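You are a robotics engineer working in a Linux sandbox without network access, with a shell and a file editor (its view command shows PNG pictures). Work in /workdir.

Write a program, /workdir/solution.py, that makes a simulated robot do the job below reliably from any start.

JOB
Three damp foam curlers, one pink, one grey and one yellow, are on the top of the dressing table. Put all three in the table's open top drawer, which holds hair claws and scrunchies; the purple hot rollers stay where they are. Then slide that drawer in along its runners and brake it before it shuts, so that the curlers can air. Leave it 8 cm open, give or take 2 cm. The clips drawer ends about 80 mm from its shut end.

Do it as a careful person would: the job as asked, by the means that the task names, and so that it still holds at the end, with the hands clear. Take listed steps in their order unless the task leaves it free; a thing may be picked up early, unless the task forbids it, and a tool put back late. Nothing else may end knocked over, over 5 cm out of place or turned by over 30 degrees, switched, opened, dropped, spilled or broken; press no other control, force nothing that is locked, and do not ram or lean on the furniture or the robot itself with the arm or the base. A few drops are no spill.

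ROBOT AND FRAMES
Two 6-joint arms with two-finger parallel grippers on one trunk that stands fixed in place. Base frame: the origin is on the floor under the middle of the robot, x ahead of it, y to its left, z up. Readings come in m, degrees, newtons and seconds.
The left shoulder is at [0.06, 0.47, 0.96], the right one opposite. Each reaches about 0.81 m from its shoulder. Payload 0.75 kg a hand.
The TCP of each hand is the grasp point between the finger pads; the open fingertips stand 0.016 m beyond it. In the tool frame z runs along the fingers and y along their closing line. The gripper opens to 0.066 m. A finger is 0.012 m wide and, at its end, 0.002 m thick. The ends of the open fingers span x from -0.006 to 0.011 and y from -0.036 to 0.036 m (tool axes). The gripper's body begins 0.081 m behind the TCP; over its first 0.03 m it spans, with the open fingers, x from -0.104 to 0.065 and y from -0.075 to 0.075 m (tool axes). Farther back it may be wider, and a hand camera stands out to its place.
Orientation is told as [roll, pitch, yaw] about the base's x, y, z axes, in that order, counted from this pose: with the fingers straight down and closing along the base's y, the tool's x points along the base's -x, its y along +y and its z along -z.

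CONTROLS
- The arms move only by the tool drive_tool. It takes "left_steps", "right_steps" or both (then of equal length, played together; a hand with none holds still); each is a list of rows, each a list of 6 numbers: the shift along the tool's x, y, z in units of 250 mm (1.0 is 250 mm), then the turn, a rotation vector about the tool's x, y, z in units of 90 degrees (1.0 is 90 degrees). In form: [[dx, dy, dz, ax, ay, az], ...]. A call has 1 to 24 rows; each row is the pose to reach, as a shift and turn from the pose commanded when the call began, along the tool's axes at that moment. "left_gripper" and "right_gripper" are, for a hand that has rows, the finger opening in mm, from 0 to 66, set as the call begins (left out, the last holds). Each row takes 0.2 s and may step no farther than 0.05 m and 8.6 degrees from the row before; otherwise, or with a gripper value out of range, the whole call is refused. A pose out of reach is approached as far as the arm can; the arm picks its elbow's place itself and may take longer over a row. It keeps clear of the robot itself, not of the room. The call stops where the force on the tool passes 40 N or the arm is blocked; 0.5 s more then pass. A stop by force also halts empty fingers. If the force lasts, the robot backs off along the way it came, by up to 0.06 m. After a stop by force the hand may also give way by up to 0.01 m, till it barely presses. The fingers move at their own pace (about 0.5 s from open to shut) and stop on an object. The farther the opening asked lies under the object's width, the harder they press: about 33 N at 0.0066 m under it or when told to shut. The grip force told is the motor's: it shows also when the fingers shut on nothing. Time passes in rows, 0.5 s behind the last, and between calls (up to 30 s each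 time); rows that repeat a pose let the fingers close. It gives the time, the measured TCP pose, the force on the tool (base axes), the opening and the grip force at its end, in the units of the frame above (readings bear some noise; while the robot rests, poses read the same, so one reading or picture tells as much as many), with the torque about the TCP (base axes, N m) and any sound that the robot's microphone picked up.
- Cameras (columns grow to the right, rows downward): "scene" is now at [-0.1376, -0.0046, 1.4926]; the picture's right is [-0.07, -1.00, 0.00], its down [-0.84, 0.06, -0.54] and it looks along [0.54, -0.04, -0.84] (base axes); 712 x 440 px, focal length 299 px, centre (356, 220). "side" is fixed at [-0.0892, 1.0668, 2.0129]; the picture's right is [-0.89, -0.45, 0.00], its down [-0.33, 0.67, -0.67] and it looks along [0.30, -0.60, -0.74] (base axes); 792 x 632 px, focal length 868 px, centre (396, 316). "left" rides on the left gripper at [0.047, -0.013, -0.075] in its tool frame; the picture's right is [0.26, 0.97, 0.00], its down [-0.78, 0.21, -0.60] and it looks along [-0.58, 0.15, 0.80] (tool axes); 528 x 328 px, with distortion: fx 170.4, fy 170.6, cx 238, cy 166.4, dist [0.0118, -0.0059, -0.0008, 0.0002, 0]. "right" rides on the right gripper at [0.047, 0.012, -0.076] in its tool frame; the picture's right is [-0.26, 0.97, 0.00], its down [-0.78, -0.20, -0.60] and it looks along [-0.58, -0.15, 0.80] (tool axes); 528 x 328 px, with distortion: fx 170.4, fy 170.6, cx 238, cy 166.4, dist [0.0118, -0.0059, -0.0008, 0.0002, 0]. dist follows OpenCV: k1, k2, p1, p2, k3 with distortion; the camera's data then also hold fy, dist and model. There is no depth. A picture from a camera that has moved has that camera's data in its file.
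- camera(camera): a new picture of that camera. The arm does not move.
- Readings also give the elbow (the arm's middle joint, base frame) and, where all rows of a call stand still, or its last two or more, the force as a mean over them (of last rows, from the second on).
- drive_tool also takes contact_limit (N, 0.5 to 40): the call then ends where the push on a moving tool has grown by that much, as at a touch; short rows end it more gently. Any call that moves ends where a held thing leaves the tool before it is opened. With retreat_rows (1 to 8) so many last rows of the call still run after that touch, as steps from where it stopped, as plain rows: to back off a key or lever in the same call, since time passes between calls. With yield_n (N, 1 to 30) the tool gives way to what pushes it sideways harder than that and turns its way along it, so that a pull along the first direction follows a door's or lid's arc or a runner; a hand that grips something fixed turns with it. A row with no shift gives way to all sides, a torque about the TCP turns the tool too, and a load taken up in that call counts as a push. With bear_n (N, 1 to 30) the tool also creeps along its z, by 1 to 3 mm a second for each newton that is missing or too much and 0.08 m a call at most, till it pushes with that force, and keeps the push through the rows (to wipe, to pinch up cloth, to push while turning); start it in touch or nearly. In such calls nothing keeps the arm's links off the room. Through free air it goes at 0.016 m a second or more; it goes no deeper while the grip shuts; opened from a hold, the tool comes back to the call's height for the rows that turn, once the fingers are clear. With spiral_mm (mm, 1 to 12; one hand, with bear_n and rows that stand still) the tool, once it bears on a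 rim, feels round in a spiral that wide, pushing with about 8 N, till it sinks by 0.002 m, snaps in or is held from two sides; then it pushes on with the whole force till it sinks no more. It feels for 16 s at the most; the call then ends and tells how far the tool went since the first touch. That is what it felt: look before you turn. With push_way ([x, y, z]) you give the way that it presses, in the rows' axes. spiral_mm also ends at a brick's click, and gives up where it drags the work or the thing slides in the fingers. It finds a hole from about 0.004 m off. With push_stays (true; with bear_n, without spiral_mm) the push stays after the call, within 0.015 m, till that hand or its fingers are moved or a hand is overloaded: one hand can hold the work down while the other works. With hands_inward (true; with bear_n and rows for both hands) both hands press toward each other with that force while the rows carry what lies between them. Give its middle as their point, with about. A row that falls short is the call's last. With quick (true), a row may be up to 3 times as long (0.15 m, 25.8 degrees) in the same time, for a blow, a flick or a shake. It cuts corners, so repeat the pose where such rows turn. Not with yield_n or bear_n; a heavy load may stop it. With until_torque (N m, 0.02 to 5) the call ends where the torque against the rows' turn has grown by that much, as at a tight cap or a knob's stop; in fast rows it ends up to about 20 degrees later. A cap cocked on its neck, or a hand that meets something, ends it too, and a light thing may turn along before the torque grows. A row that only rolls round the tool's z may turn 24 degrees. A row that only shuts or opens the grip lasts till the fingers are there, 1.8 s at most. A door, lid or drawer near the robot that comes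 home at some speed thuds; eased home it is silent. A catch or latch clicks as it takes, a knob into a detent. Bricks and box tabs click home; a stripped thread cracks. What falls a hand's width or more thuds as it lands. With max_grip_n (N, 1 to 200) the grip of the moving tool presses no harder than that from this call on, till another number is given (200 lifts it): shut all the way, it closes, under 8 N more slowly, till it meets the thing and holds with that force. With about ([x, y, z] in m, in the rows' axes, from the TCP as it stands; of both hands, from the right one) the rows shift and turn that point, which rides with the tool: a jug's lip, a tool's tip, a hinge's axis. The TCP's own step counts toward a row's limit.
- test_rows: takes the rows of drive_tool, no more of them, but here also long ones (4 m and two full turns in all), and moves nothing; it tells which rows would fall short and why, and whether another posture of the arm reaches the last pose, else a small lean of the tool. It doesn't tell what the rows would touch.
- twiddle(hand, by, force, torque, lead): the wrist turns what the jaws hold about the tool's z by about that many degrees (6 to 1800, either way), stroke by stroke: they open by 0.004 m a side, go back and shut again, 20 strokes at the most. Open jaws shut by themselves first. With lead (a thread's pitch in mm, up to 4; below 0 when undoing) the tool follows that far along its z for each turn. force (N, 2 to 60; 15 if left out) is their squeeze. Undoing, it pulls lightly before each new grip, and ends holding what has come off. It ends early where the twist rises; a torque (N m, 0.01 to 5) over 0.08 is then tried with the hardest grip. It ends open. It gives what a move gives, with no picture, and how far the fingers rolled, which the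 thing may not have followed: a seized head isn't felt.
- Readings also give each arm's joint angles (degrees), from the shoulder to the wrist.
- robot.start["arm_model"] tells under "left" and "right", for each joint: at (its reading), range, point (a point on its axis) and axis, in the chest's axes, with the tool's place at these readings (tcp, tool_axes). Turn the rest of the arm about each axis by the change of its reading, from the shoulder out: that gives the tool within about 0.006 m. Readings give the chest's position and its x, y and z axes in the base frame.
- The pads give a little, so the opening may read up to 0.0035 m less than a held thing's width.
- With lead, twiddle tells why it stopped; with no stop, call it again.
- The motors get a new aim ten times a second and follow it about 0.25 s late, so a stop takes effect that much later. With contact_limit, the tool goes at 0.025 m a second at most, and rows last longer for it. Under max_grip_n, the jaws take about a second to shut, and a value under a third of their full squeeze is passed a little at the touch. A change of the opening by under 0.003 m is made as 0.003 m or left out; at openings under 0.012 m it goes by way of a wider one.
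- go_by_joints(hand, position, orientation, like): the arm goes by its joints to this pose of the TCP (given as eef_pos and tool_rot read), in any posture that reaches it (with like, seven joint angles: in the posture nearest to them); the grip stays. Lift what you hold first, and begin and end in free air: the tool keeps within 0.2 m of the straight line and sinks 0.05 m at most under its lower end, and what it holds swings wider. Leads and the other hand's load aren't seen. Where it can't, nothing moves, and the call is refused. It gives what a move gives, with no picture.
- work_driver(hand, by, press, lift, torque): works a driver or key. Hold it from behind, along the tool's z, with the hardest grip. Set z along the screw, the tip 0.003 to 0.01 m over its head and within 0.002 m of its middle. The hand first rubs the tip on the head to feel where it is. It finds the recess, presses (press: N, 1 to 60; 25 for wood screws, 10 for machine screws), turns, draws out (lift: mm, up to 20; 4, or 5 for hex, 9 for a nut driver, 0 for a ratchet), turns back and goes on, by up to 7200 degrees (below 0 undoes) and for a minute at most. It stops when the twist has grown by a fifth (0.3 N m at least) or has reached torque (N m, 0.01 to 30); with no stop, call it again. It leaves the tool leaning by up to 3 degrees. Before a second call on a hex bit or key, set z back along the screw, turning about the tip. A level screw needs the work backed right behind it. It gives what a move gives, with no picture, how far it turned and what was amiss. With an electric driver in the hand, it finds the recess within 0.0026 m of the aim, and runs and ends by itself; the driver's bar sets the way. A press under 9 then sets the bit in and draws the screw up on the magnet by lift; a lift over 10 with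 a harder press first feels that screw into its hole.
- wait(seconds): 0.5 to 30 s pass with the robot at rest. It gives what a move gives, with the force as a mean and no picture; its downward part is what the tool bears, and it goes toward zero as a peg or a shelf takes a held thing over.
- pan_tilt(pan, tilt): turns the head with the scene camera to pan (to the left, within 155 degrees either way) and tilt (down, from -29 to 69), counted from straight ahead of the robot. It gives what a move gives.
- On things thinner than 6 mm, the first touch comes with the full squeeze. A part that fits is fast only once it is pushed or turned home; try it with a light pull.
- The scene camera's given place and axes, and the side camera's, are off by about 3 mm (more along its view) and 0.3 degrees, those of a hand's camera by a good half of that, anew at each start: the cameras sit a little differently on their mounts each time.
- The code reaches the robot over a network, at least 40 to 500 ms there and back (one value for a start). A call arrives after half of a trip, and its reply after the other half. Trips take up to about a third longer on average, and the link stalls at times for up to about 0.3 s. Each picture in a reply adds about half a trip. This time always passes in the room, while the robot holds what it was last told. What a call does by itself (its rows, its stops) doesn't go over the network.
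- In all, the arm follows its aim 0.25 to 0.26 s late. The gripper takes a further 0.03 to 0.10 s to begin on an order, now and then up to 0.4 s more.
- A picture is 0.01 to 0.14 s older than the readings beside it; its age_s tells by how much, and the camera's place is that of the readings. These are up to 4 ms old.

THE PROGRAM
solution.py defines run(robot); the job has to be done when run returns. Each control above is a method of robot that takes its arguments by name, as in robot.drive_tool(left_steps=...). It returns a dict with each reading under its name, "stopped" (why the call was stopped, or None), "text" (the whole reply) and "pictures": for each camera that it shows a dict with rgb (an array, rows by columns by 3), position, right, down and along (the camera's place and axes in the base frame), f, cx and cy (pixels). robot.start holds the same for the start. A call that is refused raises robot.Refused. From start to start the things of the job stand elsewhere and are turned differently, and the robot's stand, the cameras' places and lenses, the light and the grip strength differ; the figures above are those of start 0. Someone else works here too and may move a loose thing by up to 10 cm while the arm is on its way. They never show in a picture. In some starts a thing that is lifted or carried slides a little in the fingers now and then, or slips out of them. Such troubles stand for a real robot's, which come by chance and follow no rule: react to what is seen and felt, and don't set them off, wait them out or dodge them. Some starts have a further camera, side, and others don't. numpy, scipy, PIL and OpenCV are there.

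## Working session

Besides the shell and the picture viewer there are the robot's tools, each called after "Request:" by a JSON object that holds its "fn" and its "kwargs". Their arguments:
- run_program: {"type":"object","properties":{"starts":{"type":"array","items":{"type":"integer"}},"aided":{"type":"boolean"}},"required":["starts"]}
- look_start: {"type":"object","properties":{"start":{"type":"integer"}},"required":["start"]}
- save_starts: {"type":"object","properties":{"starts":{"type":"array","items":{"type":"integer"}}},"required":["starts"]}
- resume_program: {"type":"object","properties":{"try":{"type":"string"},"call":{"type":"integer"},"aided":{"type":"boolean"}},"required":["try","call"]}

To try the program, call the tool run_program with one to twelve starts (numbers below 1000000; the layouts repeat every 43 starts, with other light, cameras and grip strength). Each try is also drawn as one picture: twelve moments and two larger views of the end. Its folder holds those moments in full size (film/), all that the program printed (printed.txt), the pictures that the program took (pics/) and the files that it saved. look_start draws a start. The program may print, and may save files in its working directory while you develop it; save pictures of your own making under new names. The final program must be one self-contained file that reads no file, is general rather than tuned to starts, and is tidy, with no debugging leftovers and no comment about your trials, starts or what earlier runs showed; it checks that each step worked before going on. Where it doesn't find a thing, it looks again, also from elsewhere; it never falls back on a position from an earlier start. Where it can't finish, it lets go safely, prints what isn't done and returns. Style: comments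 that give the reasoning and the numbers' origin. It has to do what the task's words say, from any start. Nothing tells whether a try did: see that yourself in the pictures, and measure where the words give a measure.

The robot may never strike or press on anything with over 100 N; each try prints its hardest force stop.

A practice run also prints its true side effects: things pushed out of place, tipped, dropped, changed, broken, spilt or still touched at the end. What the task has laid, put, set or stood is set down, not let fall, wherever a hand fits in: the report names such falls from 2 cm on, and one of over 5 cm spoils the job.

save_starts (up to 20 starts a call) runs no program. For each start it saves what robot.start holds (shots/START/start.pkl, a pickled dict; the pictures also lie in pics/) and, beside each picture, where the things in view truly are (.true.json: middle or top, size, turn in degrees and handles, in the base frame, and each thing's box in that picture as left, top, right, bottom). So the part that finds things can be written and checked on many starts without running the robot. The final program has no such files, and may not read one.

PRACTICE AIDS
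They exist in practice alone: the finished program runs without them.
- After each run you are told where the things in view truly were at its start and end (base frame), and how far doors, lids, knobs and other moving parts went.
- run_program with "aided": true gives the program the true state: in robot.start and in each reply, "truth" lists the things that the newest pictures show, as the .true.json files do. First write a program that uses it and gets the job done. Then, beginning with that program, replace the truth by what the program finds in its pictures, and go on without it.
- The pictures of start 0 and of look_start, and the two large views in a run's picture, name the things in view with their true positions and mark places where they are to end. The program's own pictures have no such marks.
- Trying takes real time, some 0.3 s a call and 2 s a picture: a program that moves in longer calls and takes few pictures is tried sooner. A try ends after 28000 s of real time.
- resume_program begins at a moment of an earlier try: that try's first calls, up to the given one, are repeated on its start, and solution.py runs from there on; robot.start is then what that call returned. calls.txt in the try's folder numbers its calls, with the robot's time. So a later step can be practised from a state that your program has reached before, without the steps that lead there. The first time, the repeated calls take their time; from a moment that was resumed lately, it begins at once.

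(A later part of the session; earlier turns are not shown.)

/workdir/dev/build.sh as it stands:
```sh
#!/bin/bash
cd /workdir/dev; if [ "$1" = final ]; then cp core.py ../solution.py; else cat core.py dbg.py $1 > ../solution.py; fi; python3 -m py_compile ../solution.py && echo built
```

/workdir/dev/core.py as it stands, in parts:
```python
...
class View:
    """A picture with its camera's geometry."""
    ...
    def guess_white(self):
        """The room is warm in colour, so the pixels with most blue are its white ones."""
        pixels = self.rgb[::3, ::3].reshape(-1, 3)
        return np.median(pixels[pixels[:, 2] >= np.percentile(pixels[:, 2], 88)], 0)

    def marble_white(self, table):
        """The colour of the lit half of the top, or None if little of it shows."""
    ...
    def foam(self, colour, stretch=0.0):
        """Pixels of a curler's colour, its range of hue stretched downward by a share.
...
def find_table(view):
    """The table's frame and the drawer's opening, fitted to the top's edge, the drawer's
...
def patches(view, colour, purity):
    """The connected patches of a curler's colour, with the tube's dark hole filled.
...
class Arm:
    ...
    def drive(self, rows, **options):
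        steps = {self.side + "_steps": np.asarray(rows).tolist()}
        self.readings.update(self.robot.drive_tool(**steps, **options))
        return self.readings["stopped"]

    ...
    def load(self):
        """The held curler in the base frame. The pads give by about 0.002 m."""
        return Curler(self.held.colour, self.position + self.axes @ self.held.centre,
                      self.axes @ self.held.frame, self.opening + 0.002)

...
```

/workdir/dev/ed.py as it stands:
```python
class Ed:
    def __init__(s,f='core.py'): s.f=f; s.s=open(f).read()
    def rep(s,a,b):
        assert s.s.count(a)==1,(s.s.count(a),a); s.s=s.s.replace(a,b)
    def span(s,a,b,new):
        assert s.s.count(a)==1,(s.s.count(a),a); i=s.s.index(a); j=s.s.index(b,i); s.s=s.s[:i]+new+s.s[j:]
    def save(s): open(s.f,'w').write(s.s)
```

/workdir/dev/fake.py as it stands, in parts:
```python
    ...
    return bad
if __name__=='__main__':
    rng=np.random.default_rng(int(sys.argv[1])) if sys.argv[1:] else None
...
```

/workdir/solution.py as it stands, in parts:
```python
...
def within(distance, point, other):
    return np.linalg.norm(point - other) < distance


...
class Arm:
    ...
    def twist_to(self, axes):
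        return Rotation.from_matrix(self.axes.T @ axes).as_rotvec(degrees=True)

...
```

```bash
cd /workdir/dev && python3 - <<'EOF'
from ed import Ed
e=Ed()
e.rep("# The head camera places a curler within 0.01 m, and at the worst 0.025 m.","# The head camera errs by 0.01 m. After a new survey, a small miss is the arm's.")
e.rep('''            arrived = within(0.08, position, self.position) and within(15, self.twist_to(axes), 0)
''','''            arrived = (within(0.08, position, self.position)
                       and np.linalg.norm(self.twist_to(axes)) < 15)
''')
e.save()
EOF
./build.sh final; cd ..; awk 'length>100{print FILENAME": "FNR" "length}' solution.py; python3 -m pyflakes solution.py 2>&1 | head; grep -n -i "trial\|start \|starts\|run[s ]\|debug\|truth\|open(\|pickle\|earlier" solution.py; python3 - <<'EOF'
import ast,re
s=open('/workdir/solution.py').read(); t=ast.parse(s)
names=set()
for n in ast.walk(t):
    if isinstance(n,(ast.FunctionDef,ast.ClassDef)): names.add(n.name)
    if isinstance(n,ast.alias): names.add(n.asname or n.name)
    if isinstance(n,ast.Name) and isinstance(n.ctx,ast.Store): names.add(n.id)
print([n for n in names if len(re.findall(r'\b'+n+r'\b',s))<2]); print(len(s.splitlines()))
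EOF
```

```text
built
python3.13: No module named pyflakes
130:    """The table's frame: u runs from the top's front edge toward the wall, v from the
[]
1307
```

Request:
{"fn": "run_program", "kwargs": {"starts": [40,41,42,1013,2207,3318,4421,5530,6649,7754,8863,9972]}}

```text
start 40: the program ran to its end; ended at 353 s after 202 calls; force stops 0; side effects: none; picture: runs/021_start40/film.png
truly, at the start (base frame, m): foam curler middle [0.701, 0.138, 0.891], turned 22.0 degrees; clips drawer top [0.566, -0.16, 0.665], turned -94.0 degrees; foam curler middle [0.576, 0.235, 0.891], turned 80.0 degrees; foam curler middle [0.656, 0.306, 0.891], turned -97.0 degrees; clips drawer middle [0.498, -0.155, 0.699], slid to 0.21 (shut 0.0, open 0.385); makeup brush middle [0.565, -0.051, 0.866], turned -94.0 degrees; nail polish cap middle [0.582, -0.231, 0.902], turned -94.0 degrees; nail polish bottle middle [0.582, -0.231, 0.879], turned -94.0 degrees; scrunchie middle [0.377, -0.173, 0.675], turned -91.0 degrees; scrunchie middle [0.387, -0.072, 0.675], turned -96.0 degrees; hair claw jaw middle [0.367, 0.02, 0.68], turned to -0.0 degrees (shut 0.0, open 42.0); hair claw middle [0.385, 0.017, 0.688], turned -99.0 degrees; rechargeable battery middle [0.608, 0.389, 0.867], turned -94.0 degrees; hair claw jaw middle [0.426, 0.014, 0.68], turned to -0.0 degrees (shut 0.0, open 42.0); hair claw jaw middle [0.389, -0.286, 0.68], turned to -0.0 degrees (shut 0.0, open 42.0); hair claw middle [0.444, 0.014, 0.688], turned -93.0 degrees
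truly, at the end (base frame, m): foam curler middle [0.562, -0.208, 0.696], turned -71.0 degrees; foam curler middle [0.563, -0.12, 0.696], turned -124.0 degrees; foam curler middle [0.564, -0.162, 0.696], turned 125.0 degrees; clips drawer middle [0.625, -0.164, 0.699], slid to 0.0823 (shut 0.0, open 0.385); hairbrush middle [0.528, -0.628, 0.88], turned -91.0 degrees; wax warmer dial middle [0.63, -0.684, 0.904], turned to 0.0 degrees (shut 0.0, open 180.0)
truly, parts that move: clips drawer slides from 0 (shut) to 385 (open) mm: 210 at the start, 82.3 to 223.3 on the way, 82.3 at the end; hair claw jaw turns from 0 (shut) to 42 (open) degrees: -0 at the start, -0 to -0 on the way, -0 at the end; hair claw jaw turns from 0 (shut) to 42 (open) degrees: -0 at the start, -0 to -0 on the way, -0 at the end; hair claw jaw turns from 0 (shut) to 42 (open) degrees: -0 at the start, -0 to -0 on the way, -0 at the end; wax warmer dial turns from 0 (shut) to 180 (open) degrees: 0 at the start, 0 to 0 on the way, 0 at the end; battery cover turns from 0 (shut) to 100 (open) degrees: -0 at the start, -0 to -0 on the way, -0 at the end; mirror light key slides from 0 (shut) to 2 (open) mm: -0 at the start, -0 to -0 on the way, -0 at the end; hot roller switch turns from -8 (shut) to 8 (open) degrees: -8 at the start, -8 to -8 on the way, -8 at the end
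Trying again: the yellow curler is not before the left hand.
Done: the curlers are in the drawer, 80 mm open.

start 41: the program ran to its end; ended at 377 s after 194 calls; force stops 0; side effects: none; picture: runs/021_start41/film.png
truly, at the start (base frame, m): foam curler middle [0.625, 0.123, 0.891], turned -55.0 degrees; clips drawer top [0.565, -0.217, 0.665], turned -95.0 degrees; foam curler middle [0.559, 0.161, 0.891], turned 2.0 degrees; foam curler middle [0.685, 0.261, 0.891], turned -101.0 degrees; clips drawer middle [0.497, -0.211, 0.699], slid to 0.21 (shut 0.0, open 0.385); powder compact lid middle [0.664, 0.728, 0.875], turned to -0.0 degrees (shut 0.0, open 125.0); hot roller middle [0.664, 0.598, 0.891], turned -95.0 degrees; powder compact middle [0.664, 0.728, 0.866], turned -81.0 degrees; makeup brush middle [0.565, -0.108, 0.866], turned -95.0 degrees; hot roller middle [0.658, 0.528, 0.891], turned -95.0 degrees; nail polish cap middle [0.581, -0.288, 0.902], turned -95.0 degrees; hot roller middle [0.652, 0.458, 0.891], turned -95.0 degrees; nail polish bottle middle [0.581, -0.288, 0.879], turned -95.0 degrees
truly, at the end (base frame, m): foam curler middle [0.57, -0.237, 0.696], turned -2.0 degrees; foam curler middle [0.579, -0.188, 0.696], turned -39.0 degrees; foam curler middle [0.569, -0.286, 0.696], turned 116.0 degrees; clips drawer middle [0.628, -0.222, 0.699], slid to 0.0784 (shut 0.0, open 0.385); hairbrush middle [0.524, -0.685, 0.88], turned -92.0 degrees
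truly, parts that move: clips drawer slides from 0 (shut) to 385 (open) mm: 210 at the start, 78.4 to 210 on the way, 78.4 at the end; powder compact lid turns from 0 (shut) to 125 (open) degrees: -0 at the start, -0 to -0 on the way, -0 at the end; battery cover turns from 0 (shut) to 100 (open) degrees: -0 at the start, -0 to -0 on the way, -0 at the end; mirror light key slides from 0 (shut) to 2 (open) mm: -0 at the start, -0 to -0 on the way, -0 at the end; hair claw jaw turns from 0 (shut) to 42 (open) degrees: -0 at the start, -0 to -0 on the way, -0 at the end; hair claw jaw turns from 0 (shut) to 42 (open) degrees: -0 at the start, -0 to -0 on the way, -0 at the end; hair claw jaw turns from 0 (shut) to 42 (open) degrees: -0 at the start, -0 to -0 on the way, -0 at the end; hair claw jaw turns from 0 (shut) to 42 (open) degrees: -0 at the start, -0 to -0 on the way, -0 at the end
Done: the curlers are in the drawer, 78 mm open.

start 42: the program ran to its end; ended at 354 s after 208 calls; force stops 0; side effects: none; picture: runs/021_start42/film.png
truly, at the start (base frame, m): foam curler middle [0.656, 0.142, 0.891], turned -164.0 degrees; clips drawer top [0.589, -0.204, 0.665], turned -94.0 degrees; foam curler middle [0.726, 0.14, 0.891], turned -90.0 degrees; foam curler middle [0.653, 0.281, 0.891], turned 92.0 degrees; clips drawer middle [0.52, -0.199, 0.699], slid to 0.21 (shut 0.0, open 0.385); powder compact lid middle [0.677, 0.742, 0.875], turned to -0.0 degrees (shut 0.0, open 125.0); hot roller middle [0.678, 0.612, 0.891], turned -94.0 degrees; powder compact middle [0.677, 0.742, 0.866], turned -80.0 degrees; makeup brush middle [0.587, -0.095, 0.866], turned -94.0 degrees; hot roller middle [0.673, 0.542, 0.891], turned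 -94.0 degrees; nail polish cap middle [0.605, -0.275, 0.902], turned -94.0 degrees; nail polish bottle middle [0.605, -0.275, 0.879], turned -94.0 degrees; hot roller middle [0.668, 0.472, 0.891], turned -94.0 degrees
truly, at the end (base frame, m): foam curler middle [0.612, -0.179, 0.696], turned 105.0 degrees; foam curler middle [0.606, -0.089, 0.696], turned 59.0 degrees; foam curler middle [0.609, -0.226, 0.696], turned -74.0 degrees; clips drawer middle [0.653, -0.208, 0.699], slid to 0.0775 (shut 0.0, open 0.385); hairbrush middle [0.552, -0.672, 0.88], turned -91.0 degrees
truly, parts that move: clips drawer slides from 0 (shut) to 385 (open) mm: 210 at the start, 77.5 to 210 on the way, 77.5 at the end; powder compact lid turns from 0 (shut) to 125 (open) degrees: -0 at the start, -0 to -0 on the way, -0 at the end; battery cover turns from 0 (shut) to 100 (open) degrees: -0 at the start, -0 to -0 on the way, -0 at the end; mirror light key slides from 0 (shut) to 2 (open) mm: -0 at the start, -0 to -0 on the way, -0 at the end; makeup mirror head turns from 0 (shut) to 40 (open) degrees: 0 at the start, 0 to 0 on the way, 0 at the end; hot roller switch turns from -8 (shut) to 8 (open) degrees: -8 at the start, -8 to -8 on the way, -8 at the end; hair claw jaw turns from 0 (shut) to 42 (open) degrees: -0 at the start, -0 to -0 on the way, -0 at the end; hair dryer switch slides from 0 (shut) to 16 (open) mm: -0 at the start, -0 to -0 on the way, -0 at the end
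Done: the curlers are in the drawer, 79 mm open.

start 1013: the program ran to its end; ended at 315 s after 178 calls; force stops 0; side effects: none; picture: runs/021_start1013/film.png
truly, at the start (base frame, m): foam curler middle [0.646, 0.297, 0.891], turned 28.0 degrees; clips drawer top [0.623, -0.071, 0.665], turned -85.0 degrees; foam curler middle [0.672, 0.354, 0.891], turned -74.0 degrees; foam curler middle [0.707, 0.277, 0.891], turned 13.0 degrees; clips drawer middle [0.555, -0.077, 0.699], slid to 0.21 (shut 0.0, open 0.385); makeup brush middle [0.605, 0.036, 0.866], turned -85.0 degrees; nail polish cap middle [0.651, -0.139, 0.902], turned -85.0 degrees; hot roller middle [0.588, 0.679, 0.891], turned -85.0 degrees; hot roller middle [0.582, 0.749, 0.891], turned -85.0 degrees; nail polish bottle middle [0.651, -0.139, 0.879], turned -85.0 degrees; scrunchie middle [0.432, -0.013, 0.675], turned -87.0 degrees; hair claw jaw middle [0.398, 0.074, 0.68], turned to -0.0 degrees (shut 0.0, open 42.0); hot roller middle [0.595, 0.609, 0.891], turned -85.0 degrees; scrunchie middle [0.439, -0.115, 0.675], turned -82.0 degrees; hair claw middle [0.416, 0.074, 0.688], turned -89.0 degrees; hair claw jaw middle [0.457, 0.078, 0.68], turned to -0.0 degrees (shut 0.0, open 42.0)
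truly, at the end (base frame, m): foam curler middle [0.625, -0.03, 0.696], turned -77.0 degrees; foam curler middle [0.62, -0.086, 0.696], turned 64.0 degrees; foam curler middle [0.627, -0.14, 0.696], turned -23.0 degrees; clips drawer middle [0.683, -0.066, 0.699], slid to 0.0822 (shut 0.0, open 0.385); hot roller middle [0.595, 0.609, 0.891], turned -85.0 degrees; hot roller middle [0.588, 0.679, 0.891], turned -85.0 degrees; rechargeable battery middle [0.576, 0.477, 0.867], turned -85.0 degrees; hot roller middle [0.582, 0.749, 0.891], turned -85.0 degrees
truly, parts that move: clips drawer slides from 0 (shut) to 385 (open) mm: 210 at the start, 82.2 to 210 on the way, 82.2 at the end; hair claw jaw turns from 0 (shut) to 42 (open) degrees: -0 at the start, -0 to -0 on the way, -0 at the end; hair claw jaw turns from 0 (shut) to 42 (open) degrees: -0 at the start, -0 to -0 on the way, -0 at the end; hair claw jaw turns from 0 (shut) to 42 (open) degrees: -0 at the start, -0 to -0 on the way, -0 at the end; battery cover turns from 0 (shut) to 100 (open) degrees: -0 at the start, -0 to -0 on the way, -0 at the end; mirror light key slides from 0 (shut) to 2 (open) mm: -0 at the start, -0 to -0 on the way, -0 at the end; makeup mirror head turns from 0 (shut) to 40 (open) degrees: 0 at the start, 0 to 0 on the way, 0 at the end; hair dryer switch slides from 0 (shut) to 16 (open) mm: -0 at the start, -0 to -0 on the way, -0 at the end
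Done: the curlers are in the drawer, 80 mm open.

start 2207: the program ran to its end; ended at 408 s after 264 calls; force stops 0; side effects: none; picture: runs/021_start2207/film.png
truly, at the start (base frame, m): foam curler middle [0.732, 0.324, 0.891], turned -69.0 degrees; clips drawer top [0.636, -0.029, 0.665], turned -86.0 degrees; foam curler middle [0.628, 0.266, 0.891], turned 174.0 degrees; foam curler middle [0.663, 0.329, 0.891], turned -92.0 degrees; clips drawer middle [0.568, -0.034, 0.699], slid to 0.21 (shut 0.0, open 0.385); hot roller middle [0.613, 0.791, 0.891], turned -86.0 degrees; hot roller middle [0.618, 0.721, 0.891], turned -86.0 degrees; hot roller middle [0.622, 0.652, 0.891], turned -86.0 degrees; powder compact lid middle [0.595, 0.92, 0.875], turned to -0.0 degrees (shut 0.0, open 125.0); nail polish cap middle [0.662, -0.097, 0.902], turned -86.0 degrees; powder compact middle [0.595, 0.92, 0.866], turned -72.0 degrees; makeup brush middle [0.62, 0.079, 0.866], turned -86.0 degrees; nail polish bottle middle [0.662, -0.097, 0.879], turned -86.0 degrees
truly, at the end (base frame, m): foam curler middle [0.632, -0.089, 0.696], turned 52.0 degrees; foam curler middle [0.62, 0.008, 0.696], turned 72.0 degrees; foam curler middle [0.632, -0.044, 0.696], turned 70.0 degrees; clips drawer middle [0.694, -0.025, 0.699], slid to 0.084 (shut 0.0, open 0.385); rechargeable battery middle [0.601, 0.52, 0.867], turned -86.0 degrees; hot roller middle [0.622, 0.652, 0.891], turned -86.0 degrees
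truly, parts that move: clips drawer slides from 0 (shut) to 385 (open) mm: 210 at the start, 84 to 210.1 on the way, 84 at the end; powder compact lid turns from 0 (shut) to 125 (open) degrees: -0 at the start, -0 to -0 on the way, -0 at the end; hair dryer switch slides from 0 (shut) to 16 (open) mm: -0 at the start, -0 to -0 on the way, -0 at the end; mirror light key slides from 0 (shut) to 2 (open) mm: -0 at the start, -0 to -0 on the way, -0 at the end; battery cover turns from 0 (shut) to 100 (open) degrees: -0 at the start, -0 to -0 on the way, -0 at the end; hair claw jaw turns from 0 (shut) to 42 (open) degrees: -0 at the start, -0 to -0 on the way, -0 at the end; hair claw jaw turns from 0 (shut) to 42 (open) degrees: -0 at the start, -0 to -0 on the way, -0 at the end; hair claw jaw turns from 0 (shut) to 42 (open) degrees: -0 at the start, -0 to -0 on the way, -0 at the end
Trying again: the grey curler is not before the right hand.
Done: the curlers are in the drawer, 83 mm open.

start 3318: the program ran to its end; ended at 405 s after 208 calls; force stops 0; side effects: none; picture: runs/021_start3318/film.png
truly, at the start (base frame, m): foam curler middle [0.658, 0.235, 0.891], turned -97.0 degrees; clips drawer top [0.612, -0.096, 0.665], turned -85.0 degrees; foam curler middle [0.55, 0.246, 0.891], turned 101.0 degrees; foam curler middle [0.726, 0.42, 0.891], turned 179.0 degrees; clips drawer middle [0.544, -0.103, 0.699], slid to 0.21 (shut 0.0, open 0.385); hot roller middle [0.566, 0.723, 0.891], turned -85.0 degrees; powder compact lid middle [0.543, 0.852, 0.875], turned to -0.0 degrees (shut 0.0, open 125.0); powder compact middle [0.543, 0.852, 0.866], turned -71.0 degrees; hot roller middle [0.572, 0.653, 0.891], turned -85.0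 degrees; hot roller middle [0.579, 0.584, 0.891], turned -85.0 degrees; makeup brush middle [0.593, 0.011, 0.866], turned -85.0 degrees; nail polish cap middle [0.64, -0.164, 0.902], turned -85.0 degrees; nail polish bottle middle [0.64, -0.164, 0.879], turned -85.0 degrees; steamer key middle [0.677, 0.902, 0.922], slid to -0.0 (shut 0.0, open 0.002); rechargeable battery middle [0.561, 0.451, 0.867], turned -85.0 degrees; hot roller switch middle [0.69, 0.624, 0.897], turned to -8.0 degrees (shut -8.0, open 8.0)
truly, at the end (base frame, m): 
truly, parts that move: clips drawer slides from 0 (shut) to 385 (open) mm: 210 at the start, 78.5 to 210 on the way, 78.5 at the end; powder compact lid turns from 0 (shut) to 125 (open) degrees: -0 at the start, -0 to -0 on the way, -0 at the end; steamer key slides from 0 (shut) to 2 (open) mm: -0 at the start, -0 to -0 on the way, -0 at the end; hot roller switch turns from -8 (shut) to 8 (open) degrees: -8 at the start, -8 to -8 on the way, -8 at the end; battery cover turns from 0 (shut) to 100 (open) degrees: -0 at the start, -0 to -0 on the way, -0 at the end; mirror light key slides from 0 (shut) to 2 (open) mm: -0 at the start, -0 to -0 on the way, -0 at the end; hair claw jaw turns from 0 (shut) to 42 (open) degrees: -0 at the start, -0 to -0 on the way, -0 at the end; hair claw jaw turns from 0 (shut) to 42 (open) degrees: -0 at the start, -0 to -0 on the way, -0 at the end
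Trying again: the yellow curler is not before the left hand.
Done: the curlers are in the drawer, 78 mm open.

start 4421: the program ran to its end; ended at 278 s after 163 calls; force stops 0; side effects: none; picture: runs/021_start4421/film.png
truly, at the start (base frame, m): foam curler middle [0.57, 0.233, 0.891], turned 97.0 degrees; clips drawer top [0.565, -0.118, 0.665], turned -92.0 degrees; foam curler middle [0.603, 0.29, 0.891], turned 168.0 degrees; foam curler middle [0.734, 0.324, 0.891], turned 6.0 degrees; clips drawer middle [0.497, -0.116, 0.699], slid to 0.21 (shut 0.0, open 0.385); makeup brush middle [0.559, -0.009, 0.866], turned -92.0 degrees; nail polish cap middle [0.584, -0.189, 0.902], turned -92.0 degrees; hot roller middle [0.618, 0.701, 0.891], turned -92.0 degrees; nail polish bottle middle [0.584, -0.189, 0.879], turned -92.0 degrees; powder compact lid middle [0.612, 0.831, 0.875], turned to -0.0 degrees (shut 0.0, open 125.0); hot roller middle [0.616, 0.631, 0.891], turned -92.0 degrees; powder compact middle [0.612, 0.831, 0.866], turned -78.0 degrees; hot roller middle [0.614, 0.561, 0.891], turned -92.0 degrees; scrunchie middle [0.382, -0.039, 0.675], turned -94.0 degrees; scrunchie middle [0.377, -0.141, 0.675], turned -88.0 degrees; hair claw jaw middle [0.358, 0.052, 0.68], turned to -0.0 degrees (shut 0.0, open 42.0)
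truly, at the end (base frame, m): foam curler middle [0.568, -0.076, 0.696], turned -21.0 degrees; foam curler middle [0.571, -0.134, 0.696], turned -168.0 degrees; foam curler middle [0.571, -0.179, 0.696], turned -1.0 degrees; clips drawer middle [0.624, -0.12, 0.699], slid to 0.0821 (shut 0.0, open 0.385); hairbrush middle [0.549, -0.587, 0.88], turned -89.0 degrees; hot roller middle [0.614, 0.561, 0.891], turned -92.0 degrees; hot roller middle [0.616, 0.631, 0.891], turned -92.0 degrees; hot roller middle [0.618, 0.701, 0.891], turned -92.0 degrees; rechargeable battery middle [0.581, 0.432, 0.867], turned -92.0 degrees
truly, parts that move: clips drawer slides from 0 (shut) to 385 (open) mm: 210 at the start, 82.1 to 210 on the way, 82.1 at the end; powder compact lid turns from 0 (shut) to 125 (open) degrees: -0 at the start, -0 to -0 on the way, -0 at the end; hair claw jaw turns from 0 (shut) to 42 (open) degrees: -0 at the start, -0 to -0 on the way, -0 at the end; hair claw jaw turns from 0 (shut) to 42 (open) degrees: -0 at the start, -0 to -0 on the way, -0 at the end; hair claw jaw turns from 0 (shut) to 42 (open) degrees: -0 at the start, -0 to -0 on the way, -0 at the end; battery cover turns from 0 (shut) to 100 (open) degrees: -0 at the start, -0 to -0 on the way, -0 at the end; mirror light key slides from 0 (shut) to 2 (open) mm: -0 at the start, -0 to -0 on the way, -0 at the end; hair dryer switch slides from 0 (shut) to 16 (open) mm: -0 at the start, -0 to -0 on the way, -0 at the end
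Done: the curlers are in the drawer, 82 mm open.

start 5530: the program ran to its end; ended at 338 s after 194 calls; force stops 0; side effects: none; picture: runs/021_start5530/film.png
truly, at the start (base frame, m): foam curler middle [0.592, 0.225, 0.891], turned 155.0 degrees; clips drawer top [0.57, -0.145, 0.665], turned -93.0 degrees; foam curler middle [0.633, 0.365, 0.891], turned -95.0 degrees; foam curler middle [0.689, 0.209, 0.891], turned 4.0 degrees; clips drawer middle [0.501, -0.141, 0.699], slid to 0.21 (shut 0.0, open 0.385); makeup brush middle [0.566, -0.036, 0.866], turned -93.0 degrees; nail polish cap middle [0.587, -0.216, 0.902], turned -93.0 degrees; nail polish bottle middle [0.587, -0.216, 0.879], turned -93.0 degrees; hot roller middle [0.641, 0.673, 0.891], turned -93.0 degrees; powder compact lid middle [0.637, 0.803, 0.875], turned to -0.0 degrees (shut 0.0, open 125.0); hot roller middle [0.637, 0.603, 0.891], turned -93.0 degrees; powder compact middle [0.637, 0.803, 0.866], turned -79.0 degrees; scrunchie middle [0.388, -0.061, 0.675], turned -95.0 degrees; scrunchie middle [0.381, -0.163, 0.675], turned -89.0 degrees; hair claw middle [0.384, 0.027, 0.688], turned -97.0 degrees; hot roller middle [0.634, 0.533, 0.891], turned -93.0 degrees
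truly, at the end (base frame, m): foam curler middle [0.573, -0.126, 0.696], turned -168.0 degrees; foam curler middle [0.566, -0.241, 0.696], turned 105.0 degrees; foam curler middle [0.565, -0.184, 0.696], turned -41.0 degrees; clips drawer middle [0.628, -0.147, 0.699], slid to 0.0833 (shut 0.0, open 0.385); hairbrush middle [0.544, -0.614, 0.88], turned -90.0 degrees
truly, parts that move: clips drawer slides from 0 (shut) to 385 (open) mm: 210 at the start, 83.3 to 210 on the way, 83.3 at the end; powder compact lid turns from 0 (shut) to 125 (open) degrees: -0 at the start, -0 to -0 on the way, -0 at the end; hair claw jaw turns from 0 (shut) to 42 (open) degrees: -0 at the start, -0 to -0 on the way, -0 at the end; hair claw jaw turns from 0 (shut) to 42 (open) degrees: -0 at the start, -0 to -0 on the way, -0 at the end; battery cover turns from 0 (shut) to 100 (open) degrees: -0 at the start, -0 to -0 on the way, -0 at the end; mirror light key slides from 0 (shut) to 2 (open) mm: -0 at the start, -0 to -0 on the way, -0 at the end; makeup mirror head turns from 0 (shut) to 40 (open) degrees: 0 at the start, 0 to 0 on the way, 0 at the end; hair claw jaw turns from 0 (shut) to 42 (open) degrees: -0 at the start, -0 to -0 on the way, -0 at the end
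Done: the curlers are in the drawer, 83 mm open.

start 6649: the program ran to its end; ended at 365 s after 210 calls; force stops 0; side effects: none; picture: runs/021_start6649/film.png
truly, at the start (base frame, m): foam curler middle [0.582, 0.139, 0.891], turned 2.0 degrees; clips drawer top [0.56, -0.2, 0.665], turned -95.0 degrees; foam curler middle [0.608, 0.205, 0.891], turned 179.0 degrees; foam curler middle [0.709, 0.101, 0.891], turned 77.0 degrees; clips drawer middle [0.492, -0.195, 0.699], slid to 0.21 (shut 0.0, open 0.385); nail polish cap middle [0.575, -0.272, 0.902], turned -95.0 degrees; nail polish bottle middle [0.575, -0.272, 0.879], turned -95.0 degrees; makeup brush middle [0.56, -0.091, 0.866], turned -95.0 degrees; hot roller middle [0.657, 0.614, 0.891], turned -95.0 degrees; powder compact lid middle [0.658, 0.745, 0.875], turned to -0.0 degrees (shut 0.0, open 125.0); powder compact middle [0.658, 0.745, 0.866], turned -81.0 degrees; hot roller middle [0.652, 0.545, 0.891], turned -95.0 degrees; scrunchie middle [0.371, -0.213, 0.675], turned -91.0 degrees; hot roller middle [0.646, 0.475, 0.891], turned -95.0 degrees; hair claw jaw middle [0.382, -0.325, 0.68], turned to -0.0 degrees (shut 0.0, open 42.0); straightener jaw middle [0.654, -0.439, 0.905], turned to 10.0 degrees (shut 0.0, open 10.0)
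truly, at the end (base frame, m): foam curler middle [0.551, -0.195, 0.696], turned -41.0 degrees; foam curler middle [0.554, -0.152, 0.696], turned 167.0 degrees; foam curler middle [0.547, -0.241, 0.696], turned -106.0 degrees; clips drawer middle [0.619, -0.205, 0.699], slid to 0.082 (shut 0.0, open 0.385); hairbrush middle [0.519, -0.668, 0.88], turned -92.0 degrees; wax warmer dial middle [0.62, -0.725, 0.904], turned to 0.0 degrees (shut 0.0, open 180.0)
truly, parts that move: clips drawer slides from 0 (shut) to 385 (open) mm: 210 at the start, 82 to 210 on the way, 82 at the end; powder compact lid turns from 0 (shut) to 125 (open) degrees: -0 at the start, -0 to -0 on the way, -0 at the end; hair claw jaw turns from 0 (shut) to 42 (open) degrees: -0 at the start, -0 to -0 on the way, -0 at the end; straightener jaw turns from 0 (shut) to 10 (open) degrees: 10 at the start, 10 to 10 on the way, 10 at the end; wax warmer dial turns from 0 (shut) to 180 (open) degrees: 0 at the start, 0 to 0 on the way, 0 at the end; battery cover turns from 0 (shut) to 100 (open) degrees: -0 at the start, -0 to -0 on the way, -0 at the end; mirror light key slides from 0 (shut) to 2 (open) mm: -0 at the start, -0 to -0 on the way, -0 at the end; hair dryer switch slides from 0 (shut) to 16 (open) mm: -0 at the start, -0 to -0 on the way, -0 at the end
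Trying again: the pink curler is not before the left hand.
Done: the curlers are in the drawer, 80 mm open.

start 7754: the program ran to its end; ended at 308 s after 165 calls; force stops 0; side effects: none; picture: runs/021_start7754/film.png
truly, at the start (base frame, m): foam curler middle [0.732, 0.324, 0.891], turned -69.0 degrees; clips drawer top [0.636, -0.029, 0.665], turned -86.0 degrees; foam curler middle [0.628, 0.266, 0.891], turned 174.0 degrees; foam curler middle [0.663, 0.329, 0.891], turned -92.0 degrees; clips drawer middle [0.568, -0.034, 0.699], slid to 0.21 (shut 0.0, open 0.385); nail polish cap middle [0.662, -0.097, 0.902], turned -86.0 degrees; makeup brush middle [0.62, 0.079, 0.866], turned -86.0 degrees; nail polish bottle middle [0.662, -0.097, 0.879], turned -86.0 degrees; scrunchie middle [0.451, -0.069, 0.675], turned -83.0 degrees; scrunchie middle [0.446, 0.033, 0.675], turned -88.0 degrees
truly, at the end (base frame, m): foam curler middle [0.649, -0.101, 0.696], turned 59.0 degrees; foam curler middle [0.634, 0.005, 0.696], turned 71.0 degrees; foam curler middle [0.648, -0.051, 0.696], turned 67.0 degrees; clips drawer middle [0.697, -0.025, 0.699], slid to 0.0808 (shut 0.0, open 0.385); hot roller middle [0.622, 0.652, 0.891], turned -86.0 degrees; rechargeable battery middle [0.601, 0.52, 0.867], turned -86.0 degrees
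truly, parts that move: clips drawer slides from 0 (shut) to 385 (open) mm: 210 at the start, 80.8 to 210 on the way, 80.8 at the end; hair dryer switch slides from 0 (shut) to 16 (open) mm: -0 at the start, -0 to -0 on the way, -0 at the end; mirror light key slides from 0 (shut) to 2 (open) mm: -0 at the start, -0 to -0 on the way, -0 at the end; battery cover turns from 0 (shut) to 100 (open) degrees: -0 at the start, -0 to -0 on the way, -0 at the end; hair claw jaw turns from 0 (shut) to 42 (open) degrees: -0 at the start, -0 to -0 on the way, -0 at the end; hair claw jaw turns from 0 (shut) to 42 (open) degrees: -0 at the start, -0 to -0 on the way, -0 at the end; hair claw jaw turns from 0 (shut) to 42 (open) degrees: -0 at the start, -0 to -0 on the way, -0 at the end; hair claw jaw turns from 0 (shut) to 42 (open) degrees: -0 at the start, -0 to -0 on the way, -0 at the end
Done: the curlers are in the drawer, 79 mm open.

start 8863: the program ran to its end; ended at 363 s after 194 calls; force stops 0; side effects: none; picture: runs/021_start8863/film.png
truly, at the start (base frame, m): foam curler middle [0.615, 0.264, 0.891], turned 140.0 degrees; clips drawer top [0.592, -0.154, 0.665], turned -89.0 degrees; foam curler middle [0.554, 0.153, 0.891], turned 98.0 degrees; foam curler middle [0.704, 0.208, 0.891], turned 178.0 degrees; clips drawer middle [0.523, -0.156, 0.699], slid to 0.21 (shut 0.0, open 0.385); hot roller middle [0.605, 0.666, 0.891], turned -89.0 degrees; powder compact lid middle [0.592, 0.796, 0.875], turned to -0.0 degrees (shut 0.0, open 125.0); powder compact middle [0.592, 0.796, 0.866], turned -75.0 degrees; hot roller middle [0.606, 0.596, 0.891], turned -89.0 degrees; hot roller middle [0.608, 0.526, 0.891], turned -89.0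 degrees; makeup brush middle [0.58, -0.046, 0.866], turned -89.0 degrees; nail polish cap middle [0.614, -0.224, 0.902], turned -89.0 degrees; nail polish bottle middle [0.614, -0.224, 0.879], turned -89.0 degrees; scrunchie middle [0.405, -0.084, 0.675], turned -91.0 degrees; hair claw middle [0.394, 0.004, 0.688], turned -93.0 degrees; scrunchie middle [0.405, -0.186, 0.675], turned -85.0 degrees
truly, at the end (base frame, m): foam curler middle [0.591, -0.184, 0.696], turned -155.0 degrees; foam curler middle [0.592, -0.133, 0.696], turned -107.0 degrees; foam curler middle [0.594, -0.239, 0.696], turned 161.0 degrees; clips drawer middle [0.65, -0.153, 0.699], slid to 0.0836 (shut 0.0, open 0.385); hot roller middle [0.606, 0.596, 0.891], turned -89.0 degrees; hot roller middle [0.605, 0.666, 0.891], turned -89.0 degrees; hairbrush middle [0.599, -0.624, 0.88], turned -86.0 degrees; hot roller middle [0.608, 0.526, 0.891], turned -89.0 degrees
truly, parts that move: clips drawer slides from 0 (shut) to 385 (open) mm: 210 at the start, 83.6 to 210 on the way, 83.6 at the end; powder compact lid turns from 0 (shut) to 125 (open) degrees: -0 at the start, -0 to -0 on the way, -0 at the end; battery cover turns from 0 (shut) to 100 (open) degrees: -0 at the start, -0 to -0 on the way, -0 at the end; mirror light key slides from 0 (shut) to 2 (open) mm: -0 at the start, -0 to -0 on the way, -0 at the end; hair claw jaw turns from 0 (shut) to 42 (open) degrees: -0 at the start, -0 to -0 on the way, -0 at the end; hair claw jaw turns from 0 (shut) to 42 (open) degrees: -0 at the start, -0 to -0 on the way, -0 at the end; hair claw jaw turns from 0 (shut) to 42 (open) degrees: -0 at the start, -0 to -0 on the way, -0 at the end; hair dryer switch slides from 0 (shut) to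 16 (open) mm: -0 at the start, -0 to -0 on the way, -0 at the end
Done: the curlers are in the drawer, 84 mm open.

start 9972: the program ran to its end; ended at 234 s after 129 calls; force stops 0; side effects: none; picture: runs/021_start9972/film.png
truly, at the start (base frame, m): foam curler middle [0.279, 0.526, 0.891], turned -152.0 degrees; clips drawer top [0.532, 0.261, 0.665], turned -52.0 degrees; foam curler middle [0.22, 0.64, 0.891], turned 131.0 degrees; foam curler middle [0.347, 0.544, 0.891], turned 138.0 degrees; clips drawer middle [0.478, 0.218, 0.699], slid to 0.21 (shut 0.0, open 0.385); makeup brush middle [0.457, 0.34, 0.866], turned -52.0 degrees; hair dryer middle [0.611, 0.487, 0.885], turned 118.0 degrees; nail polish cap middle [0.592, 0.219, 0.902], turned -52.0 degrees; hair dryer switch middle [0.642, 0.443, 0.911], slid to -0.0 (shut 0.0, open 0.016); nail polish bottle middle [0.592, 0.219, 0.879], turned -52.0 degrees; hair claw middle [0.375, 0.346, 0.688], turned -46.0 degrees; hair claw jaw middle [0.362, 0.333, 0.68], turned to -0.0 degrees (shut 0.0, open 42.0); rechargeable battery middle [0.192, 0.692, 0.867], turned -52.0 degrees; hair claw middle [0.324, 0.305, 0.688], turned -50.0 degrees; hair claw jaw middle [0.411, 0.372, 0.68], turned to -0.0 degrees (shut 0.0, open 42.0); lipstick cap middle [0.262, 0.748, 0.911], turned -52.0 degrees
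truly, at the end (base frame, m): foam curler middle [0.487, 0.306, 0.693], turned 147.0 degrees; foam curler middle [0.504, 0.257, 0.68], turned 103.0 degrees; foam curler middle [0.576, 0.212, 0.696], turned 92.0 degrees; clips drawer middle [0.583, 0.301, 0.699], slid to 0.0769 (shut 0.0, open 0.385); lipstick cap middle [0.262, 0.748, 0.911], turned -52.0 degrees; rechargeable battery middle [0.192, 0.692, 0.867], turned -52.0 degrees; lipstick middle [0.262, 0.748, 0.875], turned -52.0 degrees; makeup mirror head middle [0.5, 0.822, 1.06], turned to 0.0 degrees (shut 0.0, open 40.0); hot roller middle [0.134, 0.813, 0.891], turned -52.0 degrees; battery cover middle [0.442, 0.776, 0.894], turned to -0.0 degrees (shut 0.0, open 100.0); mirror light key middle [0.487, 0.738, 0.878], slid to -0.0 (shut 0.0, open 0.002); hot roller switch middle [0.206, 0.908, 0.897], turned to -8.0 degrees (shut -8.0, open 8.0); hot roller middle [0.091, 0.868, 0.891], turned -52.0 degrees; lighted makeup mirror middle [0.475, 0.802, 0.945], turned -52.0 degrees; hot roller lid middle [0.247, 0.992, 0.955], turned to -0.0 degrees (shut 0.0, open 105.0); makeup brush middle [0.457, 0.34, 0.866], turned -52.0 degrees
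truly, parts that move: clips drawer slides from 0 (shut) to 385 (open) mm: 210 at the start, 76.9 to 210 on the way, 76.9 at the end; hair dryer switch slides from 0 (shut) to 16 (open) mm: -0 at the start, -0 to -0 on the way, -0 at the end; hair claw jaw turns from 0 (shut) to 42 (open) degrees: -0 at the start, -0 to -0 on the way, -0 at the end; hair claw jaw turns from 0 (shut) to 42 (open) degrees: -0 at the start, -0 to -0 on the way, -0 at the end; makeup mirror head turns from 0 (shut) to 40 (open) degrees: 0 at the start, 0 to 0 on the way, 0 at the end; battery cover turns from 0 (shut) to 100 (open) degrees: -0 at the start, -0 to -0 on the way, -0 at the end; mirror light key slides from 0 (shut) to 2 (open) mm: -0 at the start, -0 to -0 on the way, -0 at the end; hot roller switch turns from -8 (shut) to 8 (open) degrees: -8 at the start, -8 to -8 on the way, -8 at the end
Done: the curlers are in the drawer, 76 mm open.
```

View /workdir/runs/021_start3318/film.png

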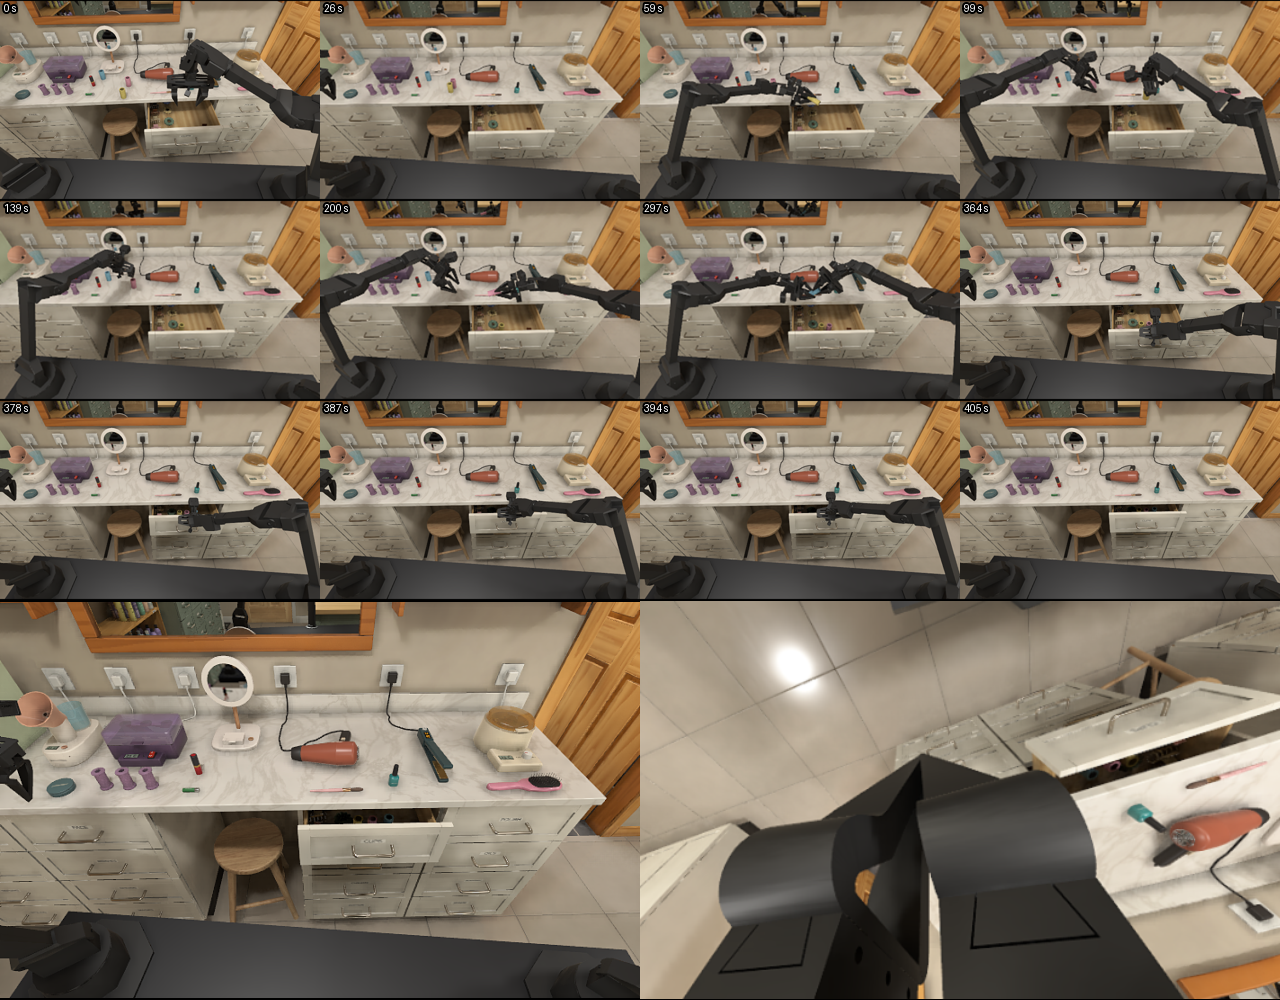

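```bash
cd /workdir && ls runs/021_start2207/pics/*.png | xargs -n1 basename | tr '\n' ' '; echo; ls runs/021_start3318/pics/*.png | xargs -n1 basename | tr '\n' ' '; ls runs/021_start2207
```

```text
000_left.png 000_right.png 000_scene.png 000_side.png 005_scene.png 007_scene.png 011_left.png 013_left.png 015_left.png 017_left.png 025_left.png 045_scene.png 049_left.png 052_left.png 054_left.png 057_left.png 069_right.png 072_right.png 074_right.png 080_right.png 082_right.png 084_right.png 090_right.png 092_right.png 095_right.png 121_scene.png 124_left.png 128_left.png 130_left.png 132_left.png 143_right.png 145_right.png 148_right.png 150_right.png 152_right.png 154_right.png 165_right.png 181_scene.png 184_left.png 186_left.png 188_left.png 190_left.png 202_right.png 204_right.png 206_right.png 208_right.png 210_right.png 221_right.png 236_scene.png 245_scene.png 247_scene.png 249_scene.png 251_scene.png 254_scene.png 256_scene.png 258_scene.png 260_scene.png 263_scene.png 265_scene.png 267_scene.png 269_scene.png 273_scene.png 282_scene.png 284_scene.png 286_scene.png 288_scene.png 290_scene.png 292_scene.png 294_scene.png 298_scene.png 
000_left.png 000_right.png 000_scene.png 000_side.png 005_scene.png 007_scene.png 011_left.png 013_left.png 019_scene.png 023_left.png 025_left.png 028_left.png 030_left.png 043_right.png 045_right.png 047_right.png 050_right.png 052_right.png 065_right.png 084_scene.png 087_left.png 090_left.png 092_left.png 094_left.png 107_right.png 109_right.png 111_right.png 114_right.png 116_right.png 127_right.png 145_scene.png 148_left.png 151_left.png 154_left.png 156_left.png 168_right.png 170_right.png 172_right.png 174_right.png 176_right.png 186_right.png 202_scene.png 212_scene.png 214_scene.png 216_scene.png 218_scene.png 221_scene.png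 223_scene.png 225_scene.png 227_scene.png 230_scene.png 232_scene.png 234_scene.png 236_scene.png 238_scene.png 240_scene.png 244_scene.png calls.txt
film
film.png
pics
printed.txt
solution.py
```

```bash
cd /workdir && cat > dev/mo.py <<'EOF'
import sys,cv2,numpy as np,glob
d=sys.argv[1]; I=sys.argv[2:]
def im(i):
    f=glob.glob(f'/workdir/runs/{d}/pics/{int(i):03d}_*.png')[0]; a=cv2.imread(f)
    if a.shape[1]>600: a=a[110:330,190:544]
    a=np.ascontiguousarray(cv2.resize(a,(528,328))); cv2.putText(a,str(i),(5,20),0,.7,(0,255,0),2); return a
A=[im(i) for i in I]
while len(A)%3: A.append(A[0]*0)
cv2.imwrite('/workdir/dev/v/a.png',np.vstack([np.hstack(A[k:k+3]) for k in range(0,len(A),3)]))
EOF
python3 dev/mo.py 021_start2207 57 69 72 74 80 84 90 95 121; sed -n 45,110p runs/021_start2207/calls.txt | tr '\n' ';' | sed 's/drive_tool/d/g'
```

```text
45 67.2 s camera;46 68.2 s d;47 68.2 s camera;48 73.9 s d;49 75.5 s d;50 76.6 s d;51 78.7 s d;52 81.3 s d;53 85.0 s d;54 88.5 s d;55 92.7 s d;56 92.8 s camera;57 95.1 s d;58 95.1 s camera;59 96.2 s d;60 96.3 s camera;61 97.7 s d;62 98.5 s d;63 99.4 s d;64 101.5 s d;65 101.5 s camera;66 103.4 s d;67 103.5 s camera;68 104.5 s d;69 104.6 s camera;70 106.1 s d;71 106.8 s d;72 107.6 s d;73 109.4 s d;74 109.5 s camera;75 111.7 s d;76 111.7 s camera;77 112.9 s d;78 112.9 s camera;79 114.4 s d;80 115.1 s d;81 115.9 s d;82 119.5 s d;83 123.2 s d;84 124.6 s d;85 125.3 s d;86 129.5 s d;87 130.7 s d;88 133.7 s d;89 134.8 s d;90 136.2 s d;91 137.4 s d;92 139.0 s d;93 140.2 s d;94 141.7 s d;95 142.4 s d;96 144.2 s d;97 146.2 s d;98 147.5 s d;99 151.3 s d;100 151.3 s camera;101 156.3 s d;102 157.2 s d;103 157.3 s camera;104 159.3 s d;105 160.6 s d;106 160.7 s camera;107 161.7 s d;108 161.8 s camera;109 162.8 s d;110 162.9 s camera;
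```

View /workdir/dev/v/a.png

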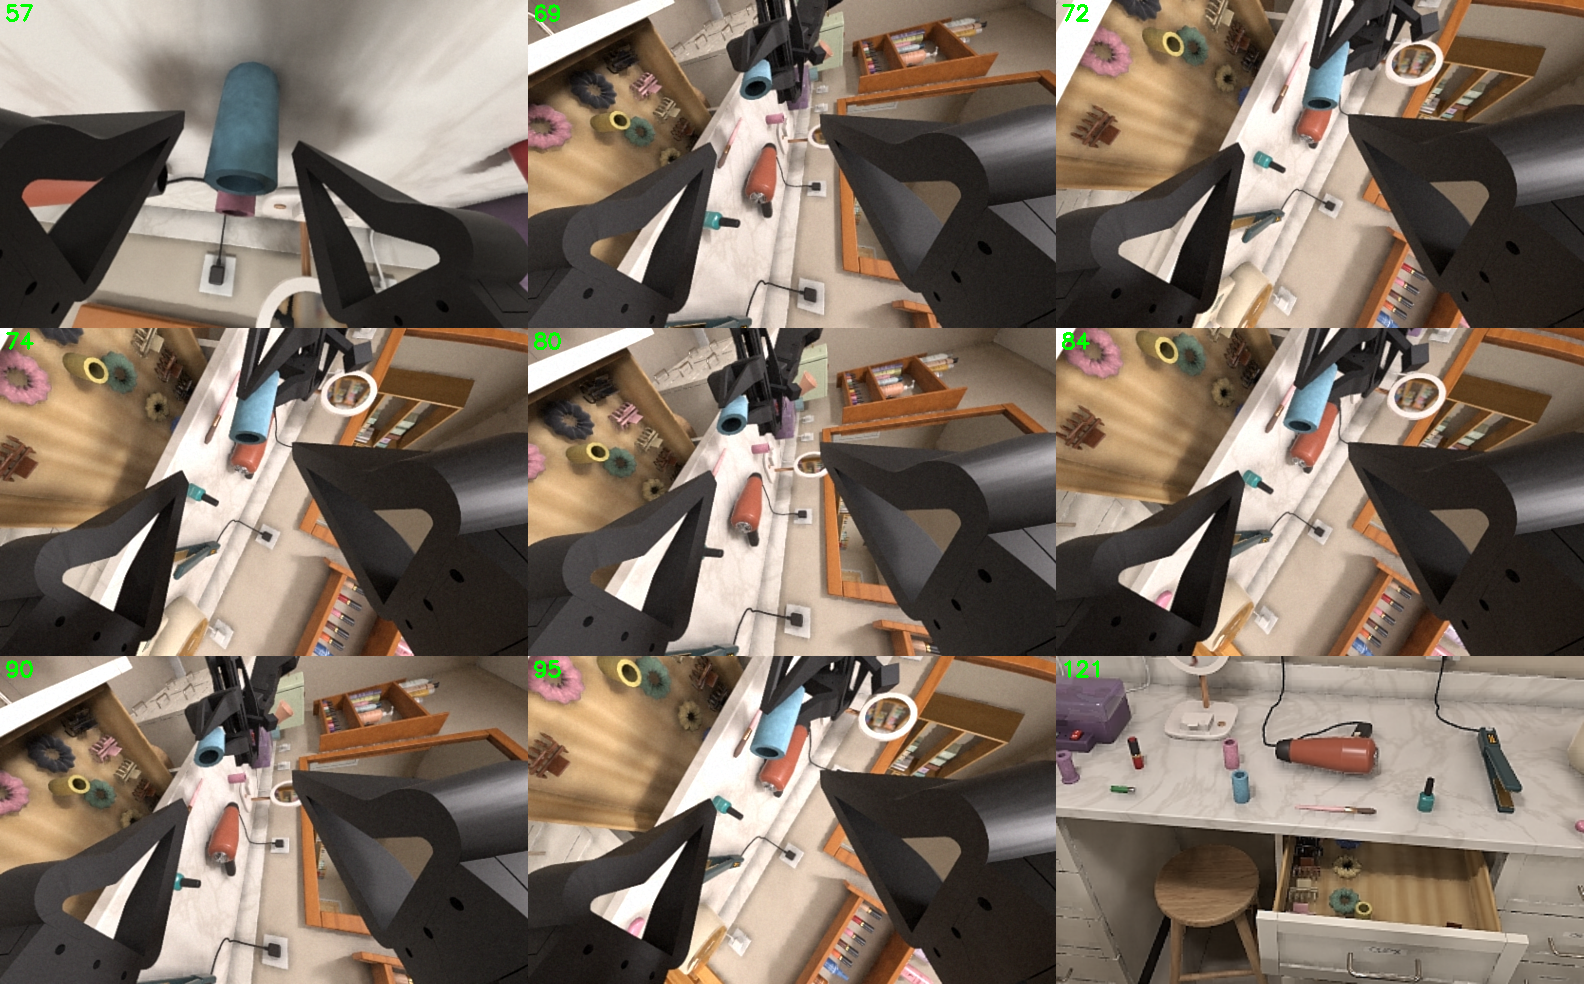

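```bash
cd /workdir/dev && cat > q1.py <<'EOF'
import json,glob,cv2,numpy as np,sys
from core import *
def pic(d,i):
    f=glob.glob(f'/workdir/runs/{d}/pics/{i:03d}_*.png')[0]; p=json.load(open(f[:-4]+'.json')); p['rgb']=cv2.imread(f)[...,::-1]; return p
if __name__=='__main__':
    d='021_start2207'
    print(pic(d,7).keys())
    t=find_table(View(pic(d,7))); v=View(pic(d,69)); w=v.marble_white(t); print('white',w,v.guess_white())
    A=[]
    for i,(x,y) in ((69,(225,70)),(72,(268,85)),(74,(252,90)),(84,(250,80)),(95,(245,75)),(148,(250,80))):
        v=View(pic(d,i),w); print(i,v.rgb[y,x],v.hue[y,x],v.saturation[y,x],v.value[y,x])
        a=np.uint8(v.rgb[...,::-1]).copy(); b=a.copy(); 
        P=list(patches(v,'grey',.2))
        for p in P: b[p]=(0,255,0)
        b[v.foam('grey')]=(0,0,255); print([p.sum() for p in P])
        A.append(np.vstack([cv2.resize(z[:170,160:340],None,fx=1.5,fy=1.5) for z in(a,b)]))
    cv2.imwrite('v/a.png',np.hstack(A))
EOF
python3 q1.py
```

```text
dict_keys(['position', 'right', 'down', 'along', 'f', 'cx', 'cy', 'age_s', 'rgb'])
white [239.22354 224.12787 214.56696] [235.22496 220.25787 209.88263]
69 [130.03215 161.8281  177.61444] 202.32335 0.34335378 0.82778096
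[np.int64(1017), np.int64(70), np.int64(68), np.int64(110), np.int64(30), np.int64(75), np.int64(331), np.int64(77)]
72 [127.28001 169.46147 187.35132] 200.592 0.39065623 0.8731602
[np.int64(1972), np.int64(46), np.int64(31), np.int64(49), np.int64(260), np.int64(51)]
74 [131.17674 175.22444 194.07991] 200.67186 0.39377308 0.9045191
[np.int64(2220), np.int64(33), np.int64(40), np.int64(34), np.int64(63), np.int64(265), np.int64(70), np.int64(72)]
84 [133.39726 176.69267 197.27542] 201.73476 0.39349705 0.91941196
[np.int64(2078), np.int64(33), np.int64(37)]
95 [144.51245 189.8348  210.81981] 201.48938 0.38517317 0.98253626
[np.int64(2267), np.int64(33), np.int64(266), np.int64(31)]
148 [ 99.5587  118.35881 128.91908] 203.6374 0.30733863 0.60083383
[np.int64(1911), np.int64(66)]
```

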